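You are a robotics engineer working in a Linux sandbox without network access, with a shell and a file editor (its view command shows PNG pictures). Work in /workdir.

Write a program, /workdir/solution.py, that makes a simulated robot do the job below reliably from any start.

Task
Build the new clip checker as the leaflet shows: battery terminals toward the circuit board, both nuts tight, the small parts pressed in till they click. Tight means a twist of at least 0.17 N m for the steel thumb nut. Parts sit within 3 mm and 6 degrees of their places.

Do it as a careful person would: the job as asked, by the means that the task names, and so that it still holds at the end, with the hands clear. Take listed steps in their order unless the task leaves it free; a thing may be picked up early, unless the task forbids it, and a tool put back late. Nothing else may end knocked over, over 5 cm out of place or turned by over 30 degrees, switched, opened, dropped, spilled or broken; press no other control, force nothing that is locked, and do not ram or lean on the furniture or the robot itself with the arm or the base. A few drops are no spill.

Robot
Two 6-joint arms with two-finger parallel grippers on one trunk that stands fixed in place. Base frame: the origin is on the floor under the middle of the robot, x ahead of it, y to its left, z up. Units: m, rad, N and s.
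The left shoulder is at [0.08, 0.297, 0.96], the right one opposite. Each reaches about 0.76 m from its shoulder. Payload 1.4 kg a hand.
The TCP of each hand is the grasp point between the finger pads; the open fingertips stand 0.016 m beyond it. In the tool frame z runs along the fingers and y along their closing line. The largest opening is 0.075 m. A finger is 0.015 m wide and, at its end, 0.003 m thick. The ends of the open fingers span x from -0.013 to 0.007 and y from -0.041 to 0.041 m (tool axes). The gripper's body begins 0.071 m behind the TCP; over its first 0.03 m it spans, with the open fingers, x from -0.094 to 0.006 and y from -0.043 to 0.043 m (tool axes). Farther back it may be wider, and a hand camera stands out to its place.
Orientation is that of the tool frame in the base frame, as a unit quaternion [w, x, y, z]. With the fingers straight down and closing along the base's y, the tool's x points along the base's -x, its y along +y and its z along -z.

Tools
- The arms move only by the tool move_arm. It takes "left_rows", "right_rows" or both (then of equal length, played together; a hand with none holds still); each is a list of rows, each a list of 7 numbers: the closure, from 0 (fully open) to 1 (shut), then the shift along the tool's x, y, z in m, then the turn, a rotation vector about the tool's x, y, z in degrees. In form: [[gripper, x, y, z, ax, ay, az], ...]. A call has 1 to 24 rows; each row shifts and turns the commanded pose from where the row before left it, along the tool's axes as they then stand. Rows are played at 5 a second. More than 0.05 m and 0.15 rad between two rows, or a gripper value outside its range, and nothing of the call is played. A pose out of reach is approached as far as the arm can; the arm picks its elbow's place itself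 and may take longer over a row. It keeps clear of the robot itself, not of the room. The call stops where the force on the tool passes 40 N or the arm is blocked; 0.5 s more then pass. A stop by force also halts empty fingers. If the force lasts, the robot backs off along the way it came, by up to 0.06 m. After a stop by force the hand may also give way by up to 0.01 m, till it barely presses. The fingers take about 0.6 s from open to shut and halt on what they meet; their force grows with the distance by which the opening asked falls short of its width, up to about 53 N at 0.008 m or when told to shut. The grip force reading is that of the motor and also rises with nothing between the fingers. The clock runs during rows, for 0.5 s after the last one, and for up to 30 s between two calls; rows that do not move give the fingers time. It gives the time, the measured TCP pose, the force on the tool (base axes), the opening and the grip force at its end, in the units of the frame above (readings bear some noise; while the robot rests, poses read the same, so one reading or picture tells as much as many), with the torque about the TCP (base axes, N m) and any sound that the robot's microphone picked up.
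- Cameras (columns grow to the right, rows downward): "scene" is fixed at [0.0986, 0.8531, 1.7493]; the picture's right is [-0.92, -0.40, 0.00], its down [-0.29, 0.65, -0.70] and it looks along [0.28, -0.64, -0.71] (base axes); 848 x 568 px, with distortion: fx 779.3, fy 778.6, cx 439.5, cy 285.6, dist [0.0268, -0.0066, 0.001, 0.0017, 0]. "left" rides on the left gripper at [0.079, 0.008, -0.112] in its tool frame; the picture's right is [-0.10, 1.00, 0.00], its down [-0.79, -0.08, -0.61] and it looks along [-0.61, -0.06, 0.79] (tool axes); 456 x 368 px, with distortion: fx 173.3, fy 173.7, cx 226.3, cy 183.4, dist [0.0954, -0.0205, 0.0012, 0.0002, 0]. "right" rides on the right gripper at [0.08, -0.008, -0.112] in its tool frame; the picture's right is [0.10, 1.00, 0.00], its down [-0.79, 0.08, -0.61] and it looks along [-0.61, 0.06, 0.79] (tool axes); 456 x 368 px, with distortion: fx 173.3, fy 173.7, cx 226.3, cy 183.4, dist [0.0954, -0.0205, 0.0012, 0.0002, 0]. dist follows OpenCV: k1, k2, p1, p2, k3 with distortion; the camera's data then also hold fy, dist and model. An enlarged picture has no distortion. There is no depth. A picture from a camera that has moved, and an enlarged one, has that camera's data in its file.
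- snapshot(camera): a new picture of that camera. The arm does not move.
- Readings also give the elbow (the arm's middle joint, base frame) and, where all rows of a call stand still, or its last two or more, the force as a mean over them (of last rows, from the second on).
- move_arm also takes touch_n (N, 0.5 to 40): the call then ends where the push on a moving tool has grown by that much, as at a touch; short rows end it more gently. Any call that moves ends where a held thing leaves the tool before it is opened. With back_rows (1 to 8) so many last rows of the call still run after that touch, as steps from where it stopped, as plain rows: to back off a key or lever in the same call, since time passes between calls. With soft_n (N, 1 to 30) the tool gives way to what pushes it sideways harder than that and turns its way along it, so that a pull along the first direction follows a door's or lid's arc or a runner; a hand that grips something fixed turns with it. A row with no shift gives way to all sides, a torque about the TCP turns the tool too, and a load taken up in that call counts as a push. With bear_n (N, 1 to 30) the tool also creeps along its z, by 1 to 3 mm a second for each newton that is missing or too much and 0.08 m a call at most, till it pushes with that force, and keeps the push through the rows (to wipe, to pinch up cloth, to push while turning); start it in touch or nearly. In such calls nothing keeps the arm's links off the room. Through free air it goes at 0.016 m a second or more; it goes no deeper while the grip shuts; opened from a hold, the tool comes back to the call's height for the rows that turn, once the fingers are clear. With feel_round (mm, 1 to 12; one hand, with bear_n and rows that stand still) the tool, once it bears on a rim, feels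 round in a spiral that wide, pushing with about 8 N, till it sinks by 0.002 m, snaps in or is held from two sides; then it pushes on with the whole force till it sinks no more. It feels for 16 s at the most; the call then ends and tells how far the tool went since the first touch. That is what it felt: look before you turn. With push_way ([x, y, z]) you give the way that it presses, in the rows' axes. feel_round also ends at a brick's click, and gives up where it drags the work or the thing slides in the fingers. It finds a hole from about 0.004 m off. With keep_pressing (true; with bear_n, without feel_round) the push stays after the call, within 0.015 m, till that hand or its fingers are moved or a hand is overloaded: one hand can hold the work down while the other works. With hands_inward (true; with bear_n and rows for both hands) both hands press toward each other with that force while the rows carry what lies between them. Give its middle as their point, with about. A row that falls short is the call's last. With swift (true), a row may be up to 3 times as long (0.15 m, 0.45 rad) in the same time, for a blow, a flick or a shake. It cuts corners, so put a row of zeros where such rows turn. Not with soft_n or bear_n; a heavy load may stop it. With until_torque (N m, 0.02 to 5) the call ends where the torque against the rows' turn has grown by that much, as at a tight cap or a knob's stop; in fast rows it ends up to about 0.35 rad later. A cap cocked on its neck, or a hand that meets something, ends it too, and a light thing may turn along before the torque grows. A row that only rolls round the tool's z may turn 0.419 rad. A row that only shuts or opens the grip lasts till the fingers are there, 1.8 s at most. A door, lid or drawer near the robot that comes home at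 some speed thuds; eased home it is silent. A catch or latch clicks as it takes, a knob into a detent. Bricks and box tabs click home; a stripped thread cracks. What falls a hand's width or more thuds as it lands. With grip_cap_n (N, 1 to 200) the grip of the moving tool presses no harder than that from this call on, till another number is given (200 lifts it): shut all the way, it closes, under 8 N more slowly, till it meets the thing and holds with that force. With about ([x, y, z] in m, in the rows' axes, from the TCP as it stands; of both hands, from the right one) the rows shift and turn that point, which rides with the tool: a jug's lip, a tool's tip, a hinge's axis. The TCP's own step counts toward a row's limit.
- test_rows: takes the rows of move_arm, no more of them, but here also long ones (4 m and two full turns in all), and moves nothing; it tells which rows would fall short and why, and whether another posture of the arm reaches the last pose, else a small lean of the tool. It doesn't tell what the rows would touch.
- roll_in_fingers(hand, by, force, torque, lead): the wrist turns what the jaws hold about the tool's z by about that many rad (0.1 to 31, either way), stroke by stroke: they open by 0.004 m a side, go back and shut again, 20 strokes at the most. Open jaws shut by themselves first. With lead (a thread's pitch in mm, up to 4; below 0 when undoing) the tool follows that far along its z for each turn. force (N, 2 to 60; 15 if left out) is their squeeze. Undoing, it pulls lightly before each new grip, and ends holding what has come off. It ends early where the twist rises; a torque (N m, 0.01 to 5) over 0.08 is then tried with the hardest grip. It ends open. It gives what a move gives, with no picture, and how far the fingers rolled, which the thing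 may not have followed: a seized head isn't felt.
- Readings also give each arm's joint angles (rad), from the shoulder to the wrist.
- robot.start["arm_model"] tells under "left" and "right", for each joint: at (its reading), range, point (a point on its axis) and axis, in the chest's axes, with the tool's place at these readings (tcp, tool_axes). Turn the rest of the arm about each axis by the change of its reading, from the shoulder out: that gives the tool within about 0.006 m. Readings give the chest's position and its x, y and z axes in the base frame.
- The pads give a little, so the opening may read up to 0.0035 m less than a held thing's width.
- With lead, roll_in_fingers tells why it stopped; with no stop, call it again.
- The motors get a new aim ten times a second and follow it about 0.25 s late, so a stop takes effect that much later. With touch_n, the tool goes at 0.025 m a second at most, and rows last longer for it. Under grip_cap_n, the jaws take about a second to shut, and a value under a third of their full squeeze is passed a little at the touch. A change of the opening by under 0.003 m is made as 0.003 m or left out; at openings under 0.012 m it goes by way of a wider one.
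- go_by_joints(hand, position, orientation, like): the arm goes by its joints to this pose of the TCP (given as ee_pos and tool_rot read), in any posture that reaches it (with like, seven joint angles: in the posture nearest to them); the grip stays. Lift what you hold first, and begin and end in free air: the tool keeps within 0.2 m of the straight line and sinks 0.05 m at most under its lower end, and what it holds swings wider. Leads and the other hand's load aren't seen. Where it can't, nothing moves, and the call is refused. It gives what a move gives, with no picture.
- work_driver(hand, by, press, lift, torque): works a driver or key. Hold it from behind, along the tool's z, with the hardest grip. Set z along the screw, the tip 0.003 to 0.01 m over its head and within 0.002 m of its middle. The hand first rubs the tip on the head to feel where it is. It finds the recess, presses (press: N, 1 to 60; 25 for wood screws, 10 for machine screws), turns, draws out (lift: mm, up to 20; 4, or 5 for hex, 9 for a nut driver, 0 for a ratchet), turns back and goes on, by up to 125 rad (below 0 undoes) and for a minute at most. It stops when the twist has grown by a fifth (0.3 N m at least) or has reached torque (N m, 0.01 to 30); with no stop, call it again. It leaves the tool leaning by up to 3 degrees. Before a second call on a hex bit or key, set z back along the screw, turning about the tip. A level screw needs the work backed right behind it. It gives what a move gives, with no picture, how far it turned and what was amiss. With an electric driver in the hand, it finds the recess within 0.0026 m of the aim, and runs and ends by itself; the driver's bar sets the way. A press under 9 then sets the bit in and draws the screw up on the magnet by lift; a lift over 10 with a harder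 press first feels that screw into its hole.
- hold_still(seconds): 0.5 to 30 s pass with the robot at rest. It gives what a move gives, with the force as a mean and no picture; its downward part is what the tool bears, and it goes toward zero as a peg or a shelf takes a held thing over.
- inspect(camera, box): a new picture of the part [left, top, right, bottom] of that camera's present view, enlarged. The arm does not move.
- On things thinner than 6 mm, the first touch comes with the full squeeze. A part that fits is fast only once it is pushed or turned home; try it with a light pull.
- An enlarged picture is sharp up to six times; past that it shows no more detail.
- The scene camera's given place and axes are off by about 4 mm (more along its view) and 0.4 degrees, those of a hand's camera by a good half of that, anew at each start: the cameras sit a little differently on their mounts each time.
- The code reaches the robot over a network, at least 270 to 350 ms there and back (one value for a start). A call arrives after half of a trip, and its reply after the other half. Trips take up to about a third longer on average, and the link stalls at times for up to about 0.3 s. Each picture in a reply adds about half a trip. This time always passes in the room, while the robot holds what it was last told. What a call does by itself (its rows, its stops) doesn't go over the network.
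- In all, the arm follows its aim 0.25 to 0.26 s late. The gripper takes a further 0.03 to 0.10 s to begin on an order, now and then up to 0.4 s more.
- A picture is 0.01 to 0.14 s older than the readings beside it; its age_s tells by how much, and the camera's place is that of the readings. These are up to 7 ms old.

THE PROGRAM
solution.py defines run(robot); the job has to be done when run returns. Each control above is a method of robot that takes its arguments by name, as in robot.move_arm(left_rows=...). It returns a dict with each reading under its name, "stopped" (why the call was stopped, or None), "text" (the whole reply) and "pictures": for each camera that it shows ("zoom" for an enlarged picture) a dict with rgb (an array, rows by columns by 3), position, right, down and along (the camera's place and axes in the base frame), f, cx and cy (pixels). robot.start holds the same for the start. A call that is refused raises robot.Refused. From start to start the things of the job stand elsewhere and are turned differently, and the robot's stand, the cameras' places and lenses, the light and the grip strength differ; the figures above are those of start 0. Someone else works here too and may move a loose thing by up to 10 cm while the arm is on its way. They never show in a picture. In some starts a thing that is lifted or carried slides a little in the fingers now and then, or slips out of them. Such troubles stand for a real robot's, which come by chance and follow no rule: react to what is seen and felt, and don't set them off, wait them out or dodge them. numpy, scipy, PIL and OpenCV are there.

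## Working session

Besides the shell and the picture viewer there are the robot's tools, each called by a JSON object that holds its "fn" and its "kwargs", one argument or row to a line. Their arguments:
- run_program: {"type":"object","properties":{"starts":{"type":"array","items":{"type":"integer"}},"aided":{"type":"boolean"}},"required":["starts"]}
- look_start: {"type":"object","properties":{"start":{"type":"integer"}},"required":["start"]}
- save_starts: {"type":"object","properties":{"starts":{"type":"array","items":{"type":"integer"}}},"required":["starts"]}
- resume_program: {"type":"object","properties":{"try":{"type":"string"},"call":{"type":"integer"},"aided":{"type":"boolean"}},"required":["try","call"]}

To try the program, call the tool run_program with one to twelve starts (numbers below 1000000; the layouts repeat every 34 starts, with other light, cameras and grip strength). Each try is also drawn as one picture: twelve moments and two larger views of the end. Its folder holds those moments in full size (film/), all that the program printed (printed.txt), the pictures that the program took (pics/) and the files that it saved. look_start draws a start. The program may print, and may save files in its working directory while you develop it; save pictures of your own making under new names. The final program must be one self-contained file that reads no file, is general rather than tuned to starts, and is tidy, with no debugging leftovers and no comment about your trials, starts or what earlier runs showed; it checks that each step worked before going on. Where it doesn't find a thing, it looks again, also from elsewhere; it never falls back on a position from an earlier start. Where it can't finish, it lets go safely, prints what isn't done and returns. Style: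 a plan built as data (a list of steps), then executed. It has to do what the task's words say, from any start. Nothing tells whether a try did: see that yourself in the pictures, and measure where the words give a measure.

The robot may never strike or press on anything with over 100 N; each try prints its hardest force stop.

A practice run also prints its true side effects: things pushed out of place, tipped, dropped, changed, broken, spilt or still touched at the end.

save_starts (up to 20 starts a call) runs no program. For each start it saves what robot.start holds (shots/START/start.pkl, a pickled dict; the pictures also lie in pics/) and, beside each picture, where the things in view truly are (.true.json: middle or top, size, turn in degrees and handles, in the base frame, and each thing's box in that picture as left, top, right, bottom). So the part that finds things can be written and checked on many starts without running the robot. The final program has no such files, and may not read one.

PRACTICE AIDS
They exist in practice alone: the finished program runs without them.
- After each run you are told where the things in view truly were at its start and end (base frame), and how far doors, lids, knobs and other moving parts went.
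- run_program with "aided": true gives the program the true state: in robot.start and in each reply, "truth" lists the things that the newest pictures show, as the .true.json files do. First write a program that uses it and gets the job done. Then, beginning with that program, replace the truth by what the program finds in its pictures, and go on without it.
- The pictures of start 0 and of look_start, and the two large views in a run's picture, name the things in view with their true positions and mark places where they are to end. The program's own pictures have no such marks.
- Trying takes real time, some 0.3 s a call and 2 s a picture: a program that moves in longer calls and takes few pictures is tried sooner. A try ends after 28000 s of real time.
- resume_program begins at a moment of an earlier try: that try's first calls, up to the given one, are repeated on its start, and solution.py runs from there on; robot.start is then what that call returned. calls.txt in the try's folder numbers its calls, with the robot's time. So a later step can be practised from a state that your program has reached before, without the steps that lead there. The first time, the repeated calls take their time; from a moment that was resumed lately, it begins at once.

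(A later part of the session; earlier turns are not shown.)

```bash
cd /workdir/dev/src; cat d_arm.py e_bench.py
```

```text
# ---------------------------------------------------------------- The arms

LOW = np.array([-2.583, -1.535, 0.26, -1.535, 0.035, -2.059])
HIGH = np.array([3.019, 2.059, 3.054, 1.535, 3.106, 2.059])
UPPER_ARM, FOREARM, FOREARM_RISE = 0.264, np.hypot(0.245, 0.06), np.arctan2(0.06, 0.245)
WRIST_DROP, WRIST_TO_TCP = 0.074, np.array([0.044, 0.0, 0.1663])
DOWN = np.diag([-1.0, 1.0, -1.0])
STIFFNESS = np.array([80.0, 80, 80, 10, 10, 10])
DRAG = np.array([3, 6, 5, 4, 5, 4]) * 1e-3
WRIST_MOTORS = np.r_[grid([-35, 0, 45, 88], [-33, 0, 33], [-40, 25]), grid([-38, 38], [-40, 40], [50, 105])] * MM

# Deviations of an arm's faults: joint zeros, sag and play of the joints, its foot's place, and its hand's seat.
FAULTS = np.r_[[0.035] * 6, 1e-5, 0.02, 0.02, 0.12, 0.1, 1e-5, [0.001] * 6, [0.008] * 3, [0.002] * 3, [0.005] * 3]


def links(side, q):
    """The poses of the wrist (before its last two joints) and of the tool; side is 1 for the left arm, else -1."""
    heading = rot(2, -side * q[..., 0])
    upper, fore = q[..., 1], q[..., 1] + q[..., 2] - np.pi / 2 - FOREARM_RISE
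    pitch = q[..., 1] + q[..., 2] + q[..., 3] - np.pi
    out = 0.02 + UPPER_ARM * np.sin(upper) + FOREARM * np.cos(fore) - WRIST_DROP * np.sin(pitch)
    rise = UPPER_ARM * np.cos(upper) - FOREARM * np.sin(fore) - WRIST_DROP * np.cos(pitch)
    centre = heading[..., 0] * out[..., None] + UP * rise[..., None] + (0.06, 0.3 * side, 0.96)
    wrist = heading @ rot(1, pitch)
    tool = wrist @ rot(0, side * (q[..., 4] - np.pi / 2)) @ rot(2, side * q[..., 5]) @ DOWN
    return pose(wrist, centre), pose(tool, centre + tool @ WRIST_TO_TCP)


def forward(side, q):
    return links(side, q)[1]


def inverse(side, T):
    centre = T[..., :3, 3] - T[..., :3, :3] @ WRIST_TO_TCP - (0.06, 0.3 * side, 0.96)
    heading = np.arctan2(centre[..., 1], centre[..., 0])
    M = rot(2, -heading) @ T[..., :3, :3] @ DOWN
    pitch, roll = np.arctan2(M[..., 0, 2], M[..., 2, 2]), np.arctan2(M[..., 1, 0], M[..., 1, 1])
    lean = -np.arcsin(np.clip(M[..., 1, 2], -1, 1))
    out = np.hypot(centre[..., 0], centre[..., 1]) - 0.02 + WRIST_DROP * np.sin(pitch)
    rise = centre[..., 2] + WRIST_DROP * np.cos(pitch)
    bend = np.arccos(np.clip((out ** 2 + rise ** 2 - UPPER_ARM ** 2 - FOREARM ** 2) / (2 * UPPER_ARM * FOREARM), -1, 1))
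    shoulder = np.arctan2(out, rise) - np.arctan2(FOREARM * np.sin(bend), UPPER_ARM + FOREARM * np.cos(bend))
    elbow = bend + FOREARM_RISE
    return np.stack([-side * heading, shoulder, elbow, pitch + np.pi - shoulder - elbow, np.pi / 2 + side * lean,
                     side * roll], -1)


def leeway(q):
    """How far the joints are from their nearest limit."""
    return np.minimum(q - LOW, HIGH - q).min(-1)


def point_rates(side, q, point):
    """How fast a point of the tool moves with each joint: one row a joint."""
    places = forward(side, q[..., None, :] + 1e-5 * np.eye(7, 6, -1)) @ np.r_[point, 1]
    return (places[..., 1:, :3] - places[..., :1, :3]) / 1e-5


def eased(path):
    """A path from its first point on, sped up and slowed down so gently that the soft arm does not swing."""
    weights = np.convolve(np.ones(3) / 3, np.ones(4) / 4)
    padded = np.pad(path, ((4, 6), (0, 0)), 'edge')
    return np.transpose([np.convolve(column, weights, 'valid') for column in padded.T])


def camera_pose(shot):
    axes = Rotation.from_matrix(np.c_[shot['right'], shot['down'], shot['along']]).as_matrix()
    return pose(axes, shot['position'])


class Arm:
    """One arm with its camera. It turns readings into true poses, and true poses into rows."""

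    def __init__(self, robot, name):
        self.robot, self.name, self.side = robot, name, 1 if name == 'left' else -1
        self.read(robot.start)
        self.lens = robot.start['pictures'][name]
        self.eye = inv(forward(self.side, self.joints)) @ camera_pose(self.lens)
        self.faults = np.zeros(len(FAULTS))
        self.ordered, self.in_step = self.joints, False
        self.closure, self.squeeze = 0.0, 200
        self.heard, self.white = '', np.full(3, 128.0)

    def read(self, reply):
        w, x, y, z = reply[self.name + '_tool_rot']
        tool = pose(Rotation.from_quat([x, y, z, w]).as_matrix(), reply[self.name + '_ee_pos'])
        self.joints, self.opening = inverse(self.side, tool), reply[self.name + '_gripper_width']
        self.force = np.array(reply.get(self.name + '_mean force', reply[self.name + '_force']))
        self.moment = np.array(reply[self.name + '_moment'])

    def bent(self, q, lag, faults):
        """What the true joint angles have beyond the readings q, while the motors pull ahead by lag."""
        levers = point_rates(self.side, q, (-0.044, 0, -0.12))[..., 2]
        return faults[:6] - faults[6:12] * levers + faults[12:18] * np.tanh(lag / 0.002)

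    def true_pose(self, q, lag=0.0, faults=None):
        faults = self.faults if faults is None else faults
        chain = forward(self.side, q + self.bent(q, lag, faults))
        return shift(*faults[18:21]) @ chain @ nudge(np.eye(4), faults[21:])

    def joints_for(self, T, rounds=2):
        """The readings at which the tool truly stands at T."""
        q = true = inverse(self.side, shift(*-self.faults[18:21]) @ T @ inv(nudge(np.eye(4), self.faults[21:])))
        for _ in range(rounds):
            q = true - self.bent(q, 0.0, self.faults)
        return q

    def rough_joints(self, T):
        return inverse(self.side, shift(*-self.faults[18:21]) @ T) - self.faults[:6]

    @property
    def pose(self):
        return self.true_pose(self.joints, self.ordered - self.joints)

    def jump(self, q):
        T = forward(self.side, q)
        x, y, z, w = Rotation.from_matrix(T[:3, :3]).as_quat().tolist()
        reply = self.robot.go_by_joints(hand=self.name, position=T[:3, 3].tolist(), orientation=[w, x, y, z],
                                        like=np.insert(q, 2, 0).tolist())
        self.read(reply)
        self.ordered, self.in_step = (self.joints, False) if reply['stopped'] else (q, True)

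    def play(self, path, closure=None, swift=False):
        """Orders the joints along a path, one row or more for each of its points."""
        self.closure = self.closure if closure is None else closure
        limit = 2.9 if swift else 0.95
        points = [self.ordered]
        for q in np.clip(path, LOW - 0.02, HIGH + 0.02):
            for count in itertools.count(1):
                between = np.linspace(points[-1], q, count + 1)
                tools = forward(self.side, between)
                steps = norm(offset(tools[:-1], tools[1:]).reshape(-1, 2, 3), axis=2)
                if (steps <= limit * np.array([0.05, 0.15])).all():
                    break
            points += list(between[1:])
        tools = forward(self.side, np.array(points))
        steps = inv(tools[:-1]) @ tools[1:]
        rows = np.c_[np.full(len(steps), self.closure), steps[:, :3, 3], turn_of(steps) / DEG]
        for first in range(0, len(rows), 24):
            reply = self.robot.move_arm(**{self.name + '_rows': rows[first:first + 24].tolist()},
                                        grip_cap_n=self.squeeze, swift=swift)
            self.read(reply)
            self.heard += reply['text'].lower()
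            self.ordered = points[min(first + 24, len(rows))]
            trace_call(self, reply)  # dev
            if reply['stopped']:
                self.ordered, self.in_step = self.joints, False
                raise Trouble(f'the {self.name} arm was stopped: {reply["stopped"]}')

    def sweep(self, way):
        """Follows a way of joint angles at an even pace, in eased stretches."""
        tools = forward(self.side, way)
        steps = np.c_[norm(offset(tools[:-1], tools[1:]).reshape(-1, 2, 3), axis=2), abs(np.diff(way[:, 1:3], axis=0))]
        effort = np.r_[0, np.cumsum((steps / (0.045, 0.135, 0.05, 0.07)).max(1))]
        stops = np.linspace(0, effort[-1], int(effort[-1]) + 2)
        path = np.transpose([np.interp(stops, effort, column) for column in way.T])
        for first in range(0, len(path) - 1, 18):
            self.play(eased(np.r_[[self.ordered], path[first + 1:first + 19]]))

    def open_to(self, opening):
        closure = float(np.clip(1 - opening / WIDEST, 0, 1))
        if abs(closure - self.closure) > 0.01:
            self.play([self.ordered] * 2, closure)

    def shut(self, squeeze):
        self.squeeze = squeeze
        self.play([self.ordered] * 5, 1.0)

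    def ahead(self, q):
        """The order that brings the joints to q in spite of their friction."""
        way = q - self.joints
        lag = np.sign(way) * np.clip((self.ordered - self.joints) * np.sign(way), DRAG, 5 * DRAG)
        return np.where(abs(way) > 0.0012, q + lag, self.ordered)

    def glide(self, T, pace=8 * MM):
        """Moves the tool to T along a straight line, by so much a row."""
        now = self.pose
        way = offset(now, T)
        count = int(max(norm(way[:3]) / pace, norm(way[3:]) / (8 * pace))) + 1
        path = self.joints_for(nudge(now, np.linspace(0, 1, count + 1)[:, None] * way))
        path += self.joints - path[0]
        lag = DRAG * np.clip(np.diff(path, axis=0) * count / 0.004, -1, 1)
        self.play(eased(np.r_[[self.ordered], path[1:] + lag]))

    def settle(self, T, within=0.5 * MM, point=(0, 0, 0.01), tries=7):
        """Corrects what friction leaves over, till a point of the tool is where T puts it. Gives the rest."""
        for left in range(tries, -1, -1):
            now = self.pose
            miss = (T - now)[:3] @ np.r_[point, 1]
            if not left or (norm(miss * (1, 1, 0.7)) < within and norm(offset(now, T)[3:]) < 25 * within):
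                return norm(miss)
            here, there = self.joints_for(np.array([now, T]))
            self.play([self.ahead(self.joints + there - here)])

    def lower(self, T, beyond, point):
        """Lowers the tool in small steps till it meets something, or is beyond T by so much. Gives its height over T."""
        def height():
            return (self.pose - T)[2] @ np.r_[point, 1]

        stalls = 0
        while stalls < 2 and height() > -beyond:
            before = height()
            here, there = self.joints_for(np.array([self.pose, shift(z=before - 2 * MM) @ T]))
            self.play([self.ahead(self.joints + there - here)])
            stalls = stalls + 1 if before - height() < 0.5 * MM else 0
            trace('    lower', (self.pose - T)[:3] @ np.r_[point, 1] * 1e3, 'F', self.force)  # dev
        return height()

    def bear(self, force, point=(0, 0, 0.01), rows=3):
        """Pushes with a point of the tool against what it touches."""
        order = self.joints + point_rates(self.side, self.joints, point) @ force / STIFFNESS
        self.play(np.linspace(self.ordered, order, rows + 1)[1:])

    def picture(self, point, radius):
        """An enlarged picture of what lies within radius of a point."""
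        local = move(inv(self.pose @ self.eye), point)
        ray = local[:2] / local[2]
        spread = 1 + ray @ ray * (self.lens['dist'][0] + ray @ ray * self.lens['dist'][1])
        size = np.array(self.lens['rgb'].shape[1::-1])
        half = size * np.clip(self.lens['f'] * radius * norm(local) / local[2] ** 2 / size[1], 1 / 12, 1 / 2)
        middle = np.clip((self.lens['cx'], self.lens['cy']) + self.lens['f'] * ray * spread, half, size - half)
        box = np.r_[middle - half, middle + half].round().astype(int).tolist()
        shot = self.robot.inspect(camera=self.name, box=box)['pictures']['zoom']
        picture = Picture(shot['rgb'], shot['f'], (shot['cx'], shot['cy']), self.pose @ self.eye, self.white)
        trace_picture(self, picture)  # dev
        return picture

    def find_fingers(self):
        """Corrects the camera's mount by where it sees the open fingers."""
        picture = self.picture(self.pose[:3, 3], 0.05)
        shape, spread = fingers(self.opening), deviation(2.5, 0.2)
        fit = polish(shape, refine(shape, self.pose, [picture], spread), [picture], spread, spread / 2, 6, self.pose)
        trace_fit('fingers', shape, fit, [picture])  # dev
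        if fit.share > 0.25:
            self.eye = inv(fit.pose) @ picture.camera

    def calibrate(self, sightings, case, anchored):
        """Fits the faults to sightings of the case (joints, lag, its pose in the camera). Gives the case's pose."""
        q, lag, seen = (np.array(column) for column in zip(*sightings))
        loose = deviation((50, 50, 0), (0, 0, 6)) * (not anchored)

        def misses(x):
            faults = x[6:] * FAULTS
            found = self.true_pose(q, lag, faults) @ self.eye @ seen
            miss = offset(found, nudge(case, x[:6] * loose)) / deviation(0.5, 0.15)
            return np.r_[(miss / (1 + (miss / 3) ** 2) ** 0.25).ravel(), x]

        x = least_squares(misses, np.r_[np.zeros(6), self.faults / FAULTS], max_nfev=40).x
        self.faults = x[6:] * FAULTS
        self.residual = misses(x)[:6 * len(q)].reshape(-1, 6) * deviation(0.5, 0.15)  # dev
        return nudge(case, x[:6] * loose)
# ---------------------------------------------------------------- The parts and the bench

HALF_TURN = [np.eye(3), rot(2, np.pi)]
SPINS = list(rot(2, np.arange(24) * 15 * DEG))
UPRIGHT, ON_END, ON_SIDE, UPSIDE_DOWN = np.eye(3), rot(1, np.pi / 2), rot(0, np.pi / 2), rot(1, np.pi)
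ANY_FACE = [UPRIGHT, ON_END, ON_SIDE, UPSIDE_DOWN]


@dataclass(eq=False)
class Kind:
    """A sort of part: its shape and tint, the turns that leave it as it was, and the faces it can rest on.

    The fingers take it by a box of the size grip about grip_at (mm), and stay above floor (mm) if it has one.
    """
    shape: Shape
    tint: tuple
    symmetry: list
    rests: list
    grip: tuple
    grip_at: tuple = (0, 0, 0)
    floor: float = None
    squeeze: float = 30

    @property
    def round(self):
        return len(self.symmetry) >= len(SPINS)

    def tint_miss(self, tint):
        """How far a tint is from this kind's, which glare may pale."""
        return norm(tint - np.linspace(0.45, 1.05, 13)[:, None] * self.tint, axis=1).min()

    @cached_property
    def look_alikes(self):
        """The turns about the part's middle that change how it lies, but hardly its outline."""
        size, middle = self.shape.high - self.shape.low, shift(*(self.shape.high + self.shape.low) / 2)
        turns = Rotation.create_group('O').as_matrix().round()
        turns = sorted((R for R in turns if abs(abs(R) @ size - size).max() < 3.5 * MM), key=lambda R: -np.trace(R))
        return middle @ pose(self.distinct(turns)) @ inv(middle)

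    def distinct(self, turns):
        """Those of the turns that the part's symmetry does not make the same as an earlier one."""
        found = {}
        for R in turns:
            alike = (R @ np.array(self.symmetry))[:, :, 2 * self.round:].round(3)
            found.setdefault(min(tuple(S.ravel()) for S in alike), R)
        return np.array(list(found.values()))

    def resembles(self, other):
        return self.tint == other.tint and abs(self.shape.radius - other.shape.radius) < 5 * MM

    def nearest(self, T, wanted):
        """Of the poses that look like T, the one that is turned least from wanted."""
        alike = T @ pose(self.symmetry)
        T = alike[np.argmax(np.sum(alike[:, :3, :3] * wanted[:3, :3], (1, 2)))]
        return nudge(pose(wanted[:3, :3], T[:3, 3]), np.r_[0, 0, 0, swing(wanted[:3, 2], T[:3, 2])]) if self.round else T

    @lru_cache(None)
    def orientations(self, step, tilts=()):
        """All distinct ways to lie on a face or tilted from it by one of the tilts, step degrees apart."""
        leans = [np.eye(3)] + [rot(axis, sign * tilt * DEG) for tilt in tilts
                               for axis, sign in ([(1, 1), (1, -1)] if self.round else grid([0, 1], [1, -1]))]
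        return self.distinct(rot(2, yaw * DEG) @ lean @ rest
                             for lean, rest, yaw in itertools.product(leans, self.rests, np.arange(0, 360, step)))

    def levelled(self, T, within):
        """The pose turned to lie flat on a face, if it is within so many degrees of that."""
        ups = np.array([rest[2] @ alike for rest in self.rests for alike in self.symmetry])
        up = ups[np.argmax(ups @ T[2, :3])]
        if self.round and abs(up[2]) < 0.5:
            up = unit(T[2, :3] * (1, 1, 0))
        turn = swing(T[:3, :3] @ up, UP)
        return nudge(T, np.r_[0, 0, 0, turn]) if norm(turn) < within * DEG else None

    def resting(self, R, place, level):
        """Poses with these orientations over a place, with their lowest point on a level."""
        return pose(R, np.r_[place[:2], level] - UP * (R[..., 2, :] @ self.shape.points.T).min(-1)[..., None])


def both_ways(symmetry):
    return symmetry + [R @ rot(0, np.pi) for R in symmetry]


GREY = (0.03, 0.0)
KINDS = {
    'panel': Kind(PANEL, GREY, [UPRIGHT], [UPRIGHT], (37.8, 35.7, 11), (-25, 18, 8.5), floor=4.5, squeeze=45),
    'circuit board': Kind(BOARD, (-0.5, -0.42), [UPRIGHT], [UPRIGHT], (14.8, 21.8, 16.6), (-13.6, 0, 9.9), floor=7),
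    'battery': Kind(BATTERY, GREY, both_ways([UPRIGHT]), [UPRIGHT, ON_SIDE], (46, 26, 17), (-1.5, 0, 0)),
    'ballast': Kind(BALLAST, GREY, both_ways(HALF_TURN), [UPRIGHT, ON_SIDE], (50, 30, 16), squeeze=45),
    'nest': Kind(NEST, (-0.29, 0.23), HALF_TURN, ANY_FACE, (30, 28, 22.6), squeeze=45),
    'nut': Kind(NUT, GREY, SPINS, [UPRIGHT, ON_END, UPSIDE_DOWN], (24.4, 24.4, 9), (0, 0, 2)),
    'rocker': Kind(ROCKER, GREY, HALF_TURN, ANY_FACE, (22, 15, 15), (0, 0, -1.5), squeeze=45),
    'relay': Kind(RELAY, (0.62, -0.88), HALF_TURN, ANY_FACE, (15, 19, 18), squeeze=45),
    'key top': Kind(KEY, (-0.46, 0.56), both_ways(SPINS), [UPRIGHT, ON_END], (18, 18, 15), squeeze=45),
    'buzzer': Kind(BUZZER, GREY, SPINS, [UPRIGHT, ON_END, UPSIDE_DOWN], (16, 16, 15), (0, 0, 0.5), squeeze=45),
    **{colour + ' lens': Kind(LENS, tint, SPINS, [UPRIGHT, ON_END, UPSIDE_DOWN], (14, 14, 13), (0, 0, -1.6), squeeze=45)
       for colour, tint in (('red', (1.2, -0.13)), ('green', (-0.96, -0.63)), ('orange', (0.37, -1.2)))},
}


@dataclass(eq=False)
class Part:
    name: str
    pose: np.ndarray = None

    @property
    def kind(self):
        return KINDS[self.name]


def slabs(sizes):
    """Boxes that stand on the table, each from its length, width, top, x and y."""
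    return Shape(*[boxed(length, width, [(0, -10), (0, top), (None, top)], x, y) for length, width, top, x, y in sizes])


# Heights of the table and of the mat that carries the case; what stands round the case, in its frame.
TABLE, MAT = 0.740, 0.7497
MAT_SIZE, MAT_MIDDLE = np.array([510, 310]), np.array([0, -45])
WORK_AREA = np.array([[-310, -250], [305, 188]]) * MM
CORNER_BLOCKS = slabs([(36, 13, 13, 75 * i, 66.5 * j) for i, j in grid([-1, 1], [-1, 1])]
                      + [(13, 36, 13, 86.5 * i, 55 * j) for i, j in grid([-1, 1], [-1, 1])])
MAT_SLAB = slabs([(*MAT_SIZE, 0, *MAT_MIDDLE)])
SURROUNDINGS = slabs([(220, 220, 30, -388, -48), (170, 190, 90, -390, -48), (220, 210, 32, 386, -55)]
                     + [(620, 300, 25 * k, 40, 325 + 10 * k) for k in range(1, 14)])
SHELF_FRONT, SHELF_TOP, TALLEST_PART = 0.166, 0.862, 0.021


class Relief:
    """The height of everything on the bench, a cell to a millimetre.

    Its layers are exact, grown a little (near), grown more (wide), and high enough for a part anywhere (safe).
    """
    CORNER, CELLS = np.array([-0.2, -0.8]), np.array([1300, 1600])

    def __init__(self, things, surroundings=(), clearing=None):
        """clearing is a point round which the surroundings are known to leave the table bare."""
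        self.exact = np.full(self.CELLS, TABLE, np.float32)
        self.draw(surroundings)
        if clearing is not None:
            cv2.circle(self.exact, self.cells(clearing)[::-1].tolist(), 32, TABLE, -1)
        self.draw(things)
        self.exact[:int((SHELF_FRONT - self.CORNER[0]) / MM)] = SHELF_TOP
        for shoulder in self.cells(np.array([(0.06, 0.3), (0.06, -0.3)])):
            cv2.circle(self.exact, shoulder[::-1].tolist(), 65, 1.0, -1)
        self.near, self.wide = (cv2.dilate(self.exact, cv2.getStructuringElement(cv2.MORPH_ELLIPSE, (n, n)))
                                for n in (5, 13))
        self.safe = np.maximum(self.wide, MAT + TALLEST_PART)

    def draw(self, things):
        tops = [quad for shape, T in things for quad in move(T, shape.quads)[shape.normals @ T[2, :3] > 0.05]]
        for quad in sorted(tops, key=lambda quad: quad[:, 2].max()):
            cv2.fillConvexPoly(self.exact, self.cells(quad)[:, ::-1].astype(np.int32), float(quad[:, 2].max()))

    def cells(self, points):
        return np.clip(((points[..., :2] - self.CORNER) / MM + 0.5).astype(int), 0, self.CELLS - 1)

    def height(self, layer, points):
        cells = self.cells(points)
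        return layer[cells[..., 0], cells[..., 1]]

    def gap(self, layer, T, points):
        """How far points, carried by each pose, stay above a layer."""
        points = move(T, points)
        return (points[..., 2] - self.height(layer, points)).min(-1)

    def room(self, arm, tools, opening, layer):
        """The gap under the fingers' ends, by the given layer, and under the rest of the hand, for each pose."""
        ends, rest = hand_points(round(opening / MM))
        wrists = links(arm.side, inverse(arm.side, tools))[0]
        return self.gap(layer, tools, ends), np.minimum(self.gap(self.wide, tools, rest),
                                                        self.gap(self.wide, wrists, WRIST_MOTORS))


class Bench:
    """What is known of the things on the table: the loose parts, and the case with all that is built into it."""

    def __init__(self, parts):
        self.parts, self.case = parts, None
        self.assembly, self.seats = CASE, {'case': np.eye(4)}

    def build_in(self, part, seat):
        """Notes that a part now sits at this pose in the case's frame."""
        self.parts.remove(part)
        self.seats[part.name] = seat
        self.assembly = Shape(*self.assembly.lofts, *[move(seat, rings) for rings in part.kind.shape.lofts])

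    def things(self, without=None):
        loose = [(part.kind.shape, part.pose) for part in self.parts if part.pose is not None and part is not without]
        return [(self.assembly, self.case)] + loose

    def relief(self, without=None):
        clearing = None if without is None or without.pose is None else without.pose[:3, 3]
        return Relief(self.things(without) + [(CORNER_BLOCKS, self.case), (MAT_SLAB, self.case)],
                      [(SURROUNDINGS, self.case)], clearing)

    def mat_depth(self, point):
        """How far a point lies inside the mat's rim; below zero outside it."""
        return (MAT_SIZE * MM / 2 - abs(move(inv(self.case), point)[..., :2] - MAT_MIDDLE * MM)).min(-1)
```

```bash
cd /workdir/dev/src; cat f_moving.py g_finding.py
```

```text
# ---------------------------------------------------------------- Moving about and taking pictures

def leaning(heading, pitch, sideways=0.0):
    """The tool's axes with its back toward heading and its fingers leaning that way by pitch (degrees)."""
    return rot(2, heading * DEG) @ rot(1, -pitch * DEG) @ rot(0, sideways * DEG) @ DOWN


VIEW_GRID = grid(np.arange(0, 360, 15), np.arange(-40, 46, 12), [-24, -12, 0, 12, 24])
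VIEW_AXES = leaning(*VIEW_GRID.T)


class Mover:
    """Moves one arm at a time over the bench, while the other one waits at the side."""

    def __init__(self, robot, bench):
        self.robot, self.bench = robot, bench
        self.arms = [Arm(robot, name) for name in ('left', 'right')]
        self.active = None

    @staticmethod
    def waiting_joints(arm):
        return inverse(arm.side, pose(leaning(50 * arm.side, 0), (0.22, 0.55 * arm.side, 1.0)))

    def activate(self, arm):
        """Makes this arm, or none, the only one over the bench."""
        if self.active not in (None, arm):
            self.travel(self.active, self.waiting_joints(self.active))
        self.active = arm

    def travel(self, arm, goal, load=None, margin=12 * MM):
        """Goes to the joint angles goal, over whatever is in the way. load is a part and its pose in the tool."""
        self.activate(arm)
        relief = self.bench.relief(load and load[0])
        if not arm.in_step:
            arm.glide(shift(z=0.03) @ arm.pose)
            arm.jump(arm.joints)

        def room(tools):
            gaps = [*relief.room(arm, tools, max(arm.opening, 0), relief.safe)]
            return np.min(gaps + ([relief.gap(relief.safe, tools @ load[1], load[0].kind.shape.bulk)] if load else []), 0)

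        along = np.linspace(0, 1, int(abs(goal - arm.joints) @ (0.5, 0.4, 0.4, 0.25, 0.2, 0.12) / (7 * MM)) + 3)
        line = arm.joints + along[:, None] * (goal - arm.joints)
        tools = arm.true_pose(line)
        lack, way = margin - room(tools), line
        for extra in np.arange(0, 0.1, 0.015) if lack.max() > 0 else ():
            first = max(lack[0], 0) + np.arange(0, 0.25, 0.005)
            last = np.maximum(((lack[1:] - first[:, None] * (1 - along[1:])) / along[1:]).max(1), 0)
            k = np.argmin(first + last)
            lift = first[k] + (last[k] - first[k]) * along + extra
            way = np.clip(arm.joints_for(shift(z=lift) @ tools), LOW + 0.01, HIGH - 0.01)
            if room(arm.true_pose(way)).min() > 0.6 * margin:
                break
        else:
            if lack.max() > 0:
                raise Trouble(f'no free way for the {arm.name} arm')
        for stretch in (np.array([line[0], way[0]]), way, np.array([way[-1], goal])):
            if np.ptp(stretch, axis=0).max() > 0.003:
                arm.sweep(stretch)

    def viewpoints(self, arm, relief, point, distance, toward, aims):
        """Joint angles that show a point from a direction near toward, and their costs; the best come first."""
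        rays = np.c_[-np.sin(np.array(aims) * DEG), np.zeros(len(aims)), np.cos(np.array(aims) * DEG)]
        axes = np.repeat(VIEW_AXES, len(aims), 0)
        back = -np.einsum('nij,nj->ni', axes, np.tile(rays, (len(VIEW_AXES), 1)))
        tools = pose(axes, point + distance * back - axes @ arm.eye[:3, 3])
        q = arm.rough_joints(tools)
        cost = (np.arccos(np.clip(back @ toward, -1, 1)) / (12 * DEG)) ** 2 + 0.5 * abs(q - arm.joints).sum(1)
        cost += 2 * (1 + axes[:, 2, 2]) + 4 * np.maximum(0.8 - q[:, 2], 0)
        order = np.nonzero(leeway(q) > 0.06)[0]
        order = order[np.argsort(cost[order])][:400]
        sight = point + np.arange(0.015, distance, 0.004)[:, None] * back[order, None]
        free = (sight[..., 2] - relief.height(relief.wide, sight)).min(1) > 0
        order = order[free & (np.min(relief.room(arm, tools[order], WIDEST, relief.safe), 0) > 13 * MM)]
        return arm.joints_for(tools[order]), cost[order]

    def view(self, point, radius, distance, toward=UP, arms=None, part=None, aims=(6, 13, 20)):
        """Takes a picture of a point, from the best place that an arm can reach."""
        relief, options = self.bench.relief(part), []
        for arm, farther in itertools.product(arms or self.arms, (0, 0.04, 0.1)):
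            q, cost = self.viewpoints(arm, relief, point, distance + farther, toward, aims)
            if len(q):
                options.append((cost[0] + 50 * farther + (arm is not self.active) - 8 * point[1] * arm.side, arm, q[0]))
        if not options:
            raise Trouble('no arm can look there')
        _, arm, q = min(options, key=lambda option: option[0])
        self.travel(arm, q)
        arm.open_to(WIDEST)
        return self.picture(arm, point, radius, self.bench.things(part))

    @staticmethod
    def picture(arm, point, radius, screens):
        """A picture that knows what the fingers and the screens, each a shape and its pose, hide in it."""
        picture = arm.picture(point, radius)
        near = [(shape, T) for shape, T in screens if norm(T[:3, 3] - point) < 0.06 + shape.radius + radius]
        picture.hide_behind(near + [(fingers(arm.opening), arm.pose)])
        return picture
# ---------------------------------------------------------------- Finding the case and the parts

class Finder(Mover):
    """Finds out where the case and the parts truly are."""

    def find_case(self, arm):
        """Looks over the table from above till the case shows."""
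        for place in [(0.46, 0.05), (0.46, -0.08), (0.46, 0.2), (0.58, 0.05), (0.35, 0.05)]:
            heading = np.arctan2(place[1] - 0.3 * arm.side, place[0]) / DEG
            axes = leaning(heading, 22)
            eye = np.r_[place, MAT] + 0.38 * (leaning(heading, 32) @ -UP)
            arm.jump(np.clip(arm.joints_for(pose(axes, eye - axes @ arm.eye[:3, 3])), LOW + 0.05, HIGH - 0.05))
            self.active = arm
            picture = arm.picture(np.r_[place, MAT], 0.17)
            guesses = [pose(rot(2, yaw * DEG), (place[0] + x, place[1] + y, MAT))
                       for x, y, yaw in grid([-0.08, 0, 0.08], [-0.08, 0, 0.08], np.arange(0, 360, 6))]
            spread = deviation(15, 5)
            fit = locate(CASE, guesses, [picture], 0.05, spread, 12)
            fit = polish(CASE, fit, [picture], spread, deviation(2, 2), 10)
            trace_fit('case', CASE, fit, [picture])  # dev
            if fit.share > 0.36 and fit.length > 900:
                heading = fit.pose[:3, 0]
                return pose(rot(2, np.arctan2(heading[1], heading[0])), np.r_[fit.pose[:2, 3], MAT])
        raise Trouble('the case is nowhere to be seen')

    def calibration_postures(self, arm, count):
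        """Postures that show the case and differ as much as they can, in the order of a short tour."""
        relief, middle = self.bench.relief(), self.bench.case[:3, 3] + 0.02 * UP
        towards = [unit(np.r_[x, y, 2.2]) for x, y in grid([-1, 0, 1], [-1, 0, 1])]
        q = np.concatenate([self.viewpoints(arm, relief, middle, distance, toward, (10, 17))[0]
                            for distance in (0.23, 0.3) for toward in towards])
        tools = arm.true_pose(q)
        q = q[(np.min(relief.room(arm, tools, WIDEST, relief.wide), 0) > 0.04) & (tools[:, 2, 3] > MAT + 0.085)
              & ((tools @ arm.eye)[:, 2, 3] > MAT + 0.18)]
        chosen = [arm.joints]
        for _ in range(count):
            chosen.append(q[np.argmax(norm((q[:, None] - chosen) * (2, 1, 1, 1, 2, 0.7), axis=2).min(1))])
        tour = [chosen.pop(0)]
        while chosen:
            tour.append(chosen.pop(np.argmin(abs(np.array(chosen) - tour[-1]).max(1))))
        return tour[1:]

    def calibrate(self, arm, anchored):
        """Learns how an arm's readings are off, from pictures of the case in many postures."""
        bench, shots, sightings = self.bench, [], []
        for q in self.calibration_postures(arm, 11):
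            self.travel(arm, q)
            if not shots:
                arm.find_fingers()
            picture = arm.picture(bench.case[:3, 3] + 0.02 * UP, 0.13 if len(sightings) < 2 else 0.105)
            picture.hide_behind([(fingers(arm.opening), arm.pose)])
            shots.append((picture, arm.joints, arm.ordered - arm.joints, arm.opening))
            turns = [-4, -2, 0, 2, 4] if len(sightings) < 2 else [-1.5, 0, 1.5]
            guesses = [nudge(bench.case, np.r_[0, 0, 0, turn * DEG]) for turn in grid(turns, turns, turns)]
            spread = deviation(15, 5)
            fit = locate(CASE, guesses, [picture], 0.05, spread, 4)
            fit = polish(CASE, fit, [picture], spread, deviation(1, 1.5), 8)
            if fit.share > 0.35:
                sightings.append((*shots[-1][1:3], picture.view @ fit.pose))
                bench.case = arm.calibrate(sightings, bench.case, anchored)
        for _ in range(2):
            sightings, tones = [], []
            for picture, q, lag, opening in shots:
                tool = arm.true_pose(q, lag)
                picture.stand(tool @ arm.eye)
                picture.hide_behind([(fingers(opening), tool)])
                fit = refine(CASE, bench.case, [picture], deviation(5, 2), reaches=(5, 3, 3))
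                fit = polish(CASE, fit, [picture], deviation(5, 2), deviation(0.7, 0.5), 2)
                if fit.share > 0.35:
                    sightings.append((q, lag, picture.view @ fit.pose))
                    tones.append(picture.colour(move(fit.pose, 0.8 * CASE.points), 70))
            if len(sightings) < 7:
                raise Trouble(f'the {arm.name} camera does not show the case well')
            bench.case = arm.calibrate(sightings, bench.case, anchored)
        arm.white = np.median(tones, 0)
        trace('calibrated', arm.name, len(sightings), 'rms', arm.residual.std(0) * 1e3, 'faults', arm.faults * 1e3, 'case', bench.case[:3, 3] * 1e3, 'worst', abs(arm.residual[:, :3]).max(1) * 1e3)  # dev

    def get_bearings(self):
        for arm in self.arms:
            arm.jump(self.waiting_joints(arm))
            arm.open_to(WIDEST)
        self.bench.case = self.find_case(self.arms[0])
        for arm in self.arms:
            self.calibrate(arm, anchored=arm is not self.arms[0])

    def survey_places(self):
        (u0, v0), (u1, v1) = WORK_AREA
        us, vs = np.linspace(u0, u1, 11)[1::2], np.linspace(v0, v1, 9)[1::2]
        return move(self.bench.case, np.array([(u, v, 0.005) for k, u in enumerate(us) for v in vs[::(-1) ** k]]))

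    def guesses(self, kind, spot, step, tilts):
        """Poses in which a part may lie at a spot: flat, or also tilted where the mat's rim is near."""
        depth = self.bench.mat_depth(spot) / (kind.shape.radius + 4 * MM)
        level = TABLE + (MAT - TABLE) * np.clip(0.6 + depth, 0, 1)
        return kind.resting(kind.orientations(step, tilts if abs(depth) < 1 else ()), spot, level)

    def open_spots(self, tiles, known):
        """Spots of the work area that none of the known things explains; those in a tile's middle come first."""
        relief = Relief(known)
        spots = [(norm(tile.project(spot) / tile.size - 0.5), spot) for tile in tiles for spot in tile.spots
                 if tile.shows(spot, 3 * MM) and relief.height(relief.wide, spot) < MAT]
        spots = np.array([spot for _, spot in sorted(spots, key=lambda pair: pair[0])]).reshape(-1, 3)
        places = move(inv(self.bench.case), spots)[:, :2]
        return spots[((places > WORK_AREA[0]) & (places < WORK_AREA[1])).all(1)]

    def matches(self, name, spots, tiles):
        """Rough fits of a kind of part near those of the spots that have its colour."""
        kind, done = KINDS[name], []
        radius = kind.shape.radius
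        around = np.c_[grid([-1, 0, 1], [-1, 0, 1]), np.zeros(9)]
        for spot in spots:
            if any(norm(spot - other) < np.clip(0.6 * radius, 8 * MM, 25 * MM) for other in done):
                continue
            pictures = sorted((tile for tile in tiles if tile.shows(spot, 3 * MM)),
                              key=lambda tile: abs(tile.project(spot) / tile.size - 0.5).max())[:2]
            if min(kind.tint_miss(pictures[0].tint(spot + 5 * MM * aside + 2 * MM * around)) for aside in around) > 0.16:
                continue
            done.append(spot)
            guesses = self.guesses(kind, spot, 5 if radius > 0.06 else 10 if radius > 0.025 else 15, (30,) * kind.round)
            spread, reach = deviation((5, 5, 3), 10 if radius < 0.06 else 4), 0.25 * radius + min(0.8 * radius, 25 * MM)
            fit = locate(kind.shape, guesses, pictures, reach, spread, 3, slack=2 * MM)
            miss = min(kind.tint_miss(picture.tint(move(fit.pose, 0.7 * kind.shape.points))) for picture in pictures)
            trace_match(name, fit, miss, pictures)  # dev
            if fit.share > 0.33 and miss < 0.14:
                yield name, fit

    def leads(self, parts, tiles, duds):
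        """The likeliest place for each of the parts, as names and poses; large parts are looked for first."""
        known, leads = self.bench.things() + [(CORNER_BLOCKS, self.bench.case)], []
        for least, most in ((0.06, 1), (0.04, 0.06), (0.02, 0.04), (0, 0.02)):
            names = [part.name for part in parts if least < part.kind.shape.radius <= most]
            spots = self.open_spots(tiles, known) if names else []
            found = [match for name in dict.fromkeys(names) for match in self.matches(name, spots, tiles)]
            for name, fit in sorted(found, key=lambda match: -match[1].worth * match[1].share):
                others = [(shape, T) for shape, T in known if shape is not CORNER_BLOCKS]
                others += [(shape, T) for shape, T in duds if shape is KINDS[name].shape]
                if name in names and all(norm((fit.pose - T)[:2, 3]) > shape.high[:2].min() + 5 * MM for shape, T in others):
                    names.remove(name)
                    leads.append((name, fit.pose))
                    known.append((KINDS[name].shape, fit.pose))
                    trace('lead', name, f'{fit.share:.2f}', fit.pose[:3, 3] * 1e3)  # dev
        return leads

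    def close_view(self, kind, T, pictures):
        """Adds a close picture of a part, from above or from another side than the earlier ones."""
        point, radius, toward = T[:3, 3], kind.shape.radius, UP
        if pictures:
            heading = np.arctan2(point[1] - 0.3 * self.active.side, point[0])
            sides = rot(2, heading + np.array([-2.2, 2.2, -1.2, 1.2, np.pi])) @ unit(np.array([0.7, 0, 1]))
            taken = unit(np.array([picture.camera[:3, 3] for picture in pictures]) - point)
            toward = sides[np.argmin((sides @ taken.T).max(1))]
        pictures.append(self.view(point, radius + 16 * MM, 0.17 + 0.4 * radius, toward))

    def close_fits(self, kind, spot, pictures):
        """Fits of the different ways in which a part may lie in close pictures, best first."""
        shape = kind.shape
        tilts = (18, 36, 54) if kind.round else (18, 36) if shape.radius < 0.03 else (18,) * (shape.radius < 0.04)
        options = dict(spread=deviation((5, 5, 3), 10 if shape.radius < 0.06 else 4), slack=1.5 * MM)
        fit = locate(shape, self.guesses(kind, spot, 4 if shape.radius > 0.04 else 10, tilts), pictures, 12 * MM,
                     keep=12, **options)
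        fits = []
        for flip in kind.look_alikes[:1 if shape.radius > 0.04 else None]:
            start = refine(shape, fit.pose @ flip, pictures, slips=fit.slips, **options)
            fits.append(polish(shape, start, pictures, jolt=deviation(0.5, 0.05 / shape.radius), tries=5, **options))
        if shape is BATTERY:
            return [max(fits, key=lambda fit: sum(picture.colour(move(fit.pose, GOLD_BAND), 90) @ (1, 0, -1)
                                                  for picture in pictures))]
        return sorted(fits, key=lambda fit: -fit.worth)

    def set_down(self, kind, fit, pictures):
        """The pose of a fit, made to rest on the mat or table, and to lie flat there if it nearly does."""
        depth = self.bench.mat_depth(fit.pose[:3, 3])
        astride = abs(depth) < kind.shape.radius + 3 * MM
        T = kind.levelled(fit.pose, (3 if astride else 8) * min(1, 0.03 / kind.shape.radius))
        if T is None:
            return kind.resting(fit.pose[:3, :3], fit.pose[:3, 3], TABLE if astride or depth < 0 else MAT)
        T = refine(kind.shape, T, pictures, deviation(3, (0.01, 0.01, 4)), slack=1.5 * MM, slips=fit.slips).pose
        return kind.resting(T[:3, :3], T[:3, 3], MAT if depth > -4 * MM else TABLE)

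    def examine(self, parts, name, T):
        """Looks closely at a lead. Gives the one of the parts that lies there, with its pose set, or None."""
        pictures = []
        for _ in range(2):
            self.close_view(KINDS[name], T, pictures)
        rivals = {part.name: part for part in parts if part.kind.resembles(KINDS[name])}
        fits = {part: self.close_fits(part.kind, T[:3, 3], pictures) for part in rivals.values()}
        part = max(fits, key=lambda part: fits[part][0].share * fits[part][0].worth)
        ways = fits[part]
        while len(pictures) < 4 and (0.33 < ways[0].share < 0.47 or ways[1:] and ways[1].worth > 0.88 * ways[0].worth):
            self.close_view(part.kind, ways[0].pose, pictures)
            ways = self.close_fits(part.kind, ways[0].pose[:3, 3], pictures)
        trace_fit(part.name, part.kind.shape, ways[0], pictures, 'lead', name, 'ways', np.array([w.worth / ways[0].worth for w in ways[1:4]]), 'rivals', {p.name: round(float(f[0].share), 2) for p, f in fits.items() if p is not part})  # dev
        if ways[0].share > 0.38:
            part.pose = self.set_down(part.kind, ways[0], pictures)
            return part

    def search(self, parts, places):
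        """Looks over these places for the parts. Gives those that are still missing."""
        missing, duds, tiles = list(parts), [], []
        for part in parts:
            part.pose = None
        for place in places:
            with suppress(Trouble):
                tiles.append(self.view(place, 0.083, 0.26))
        for _ in range(3):
            leads = self.leads(missing, tiles, duds)
            for name, T in sorted(leads, key=lambda lead: -lead[1][1, 3] * self.active.side):
                duds.append((KINDS[name].shape, T))
                if any(part.kind.resembles(KINDS[name]) for part in missing):
                    with suppress(Trouble):
                        found = self.examine(missing, name, T)
                        missing = [part for part in missing if part is not found]
        return missing
```

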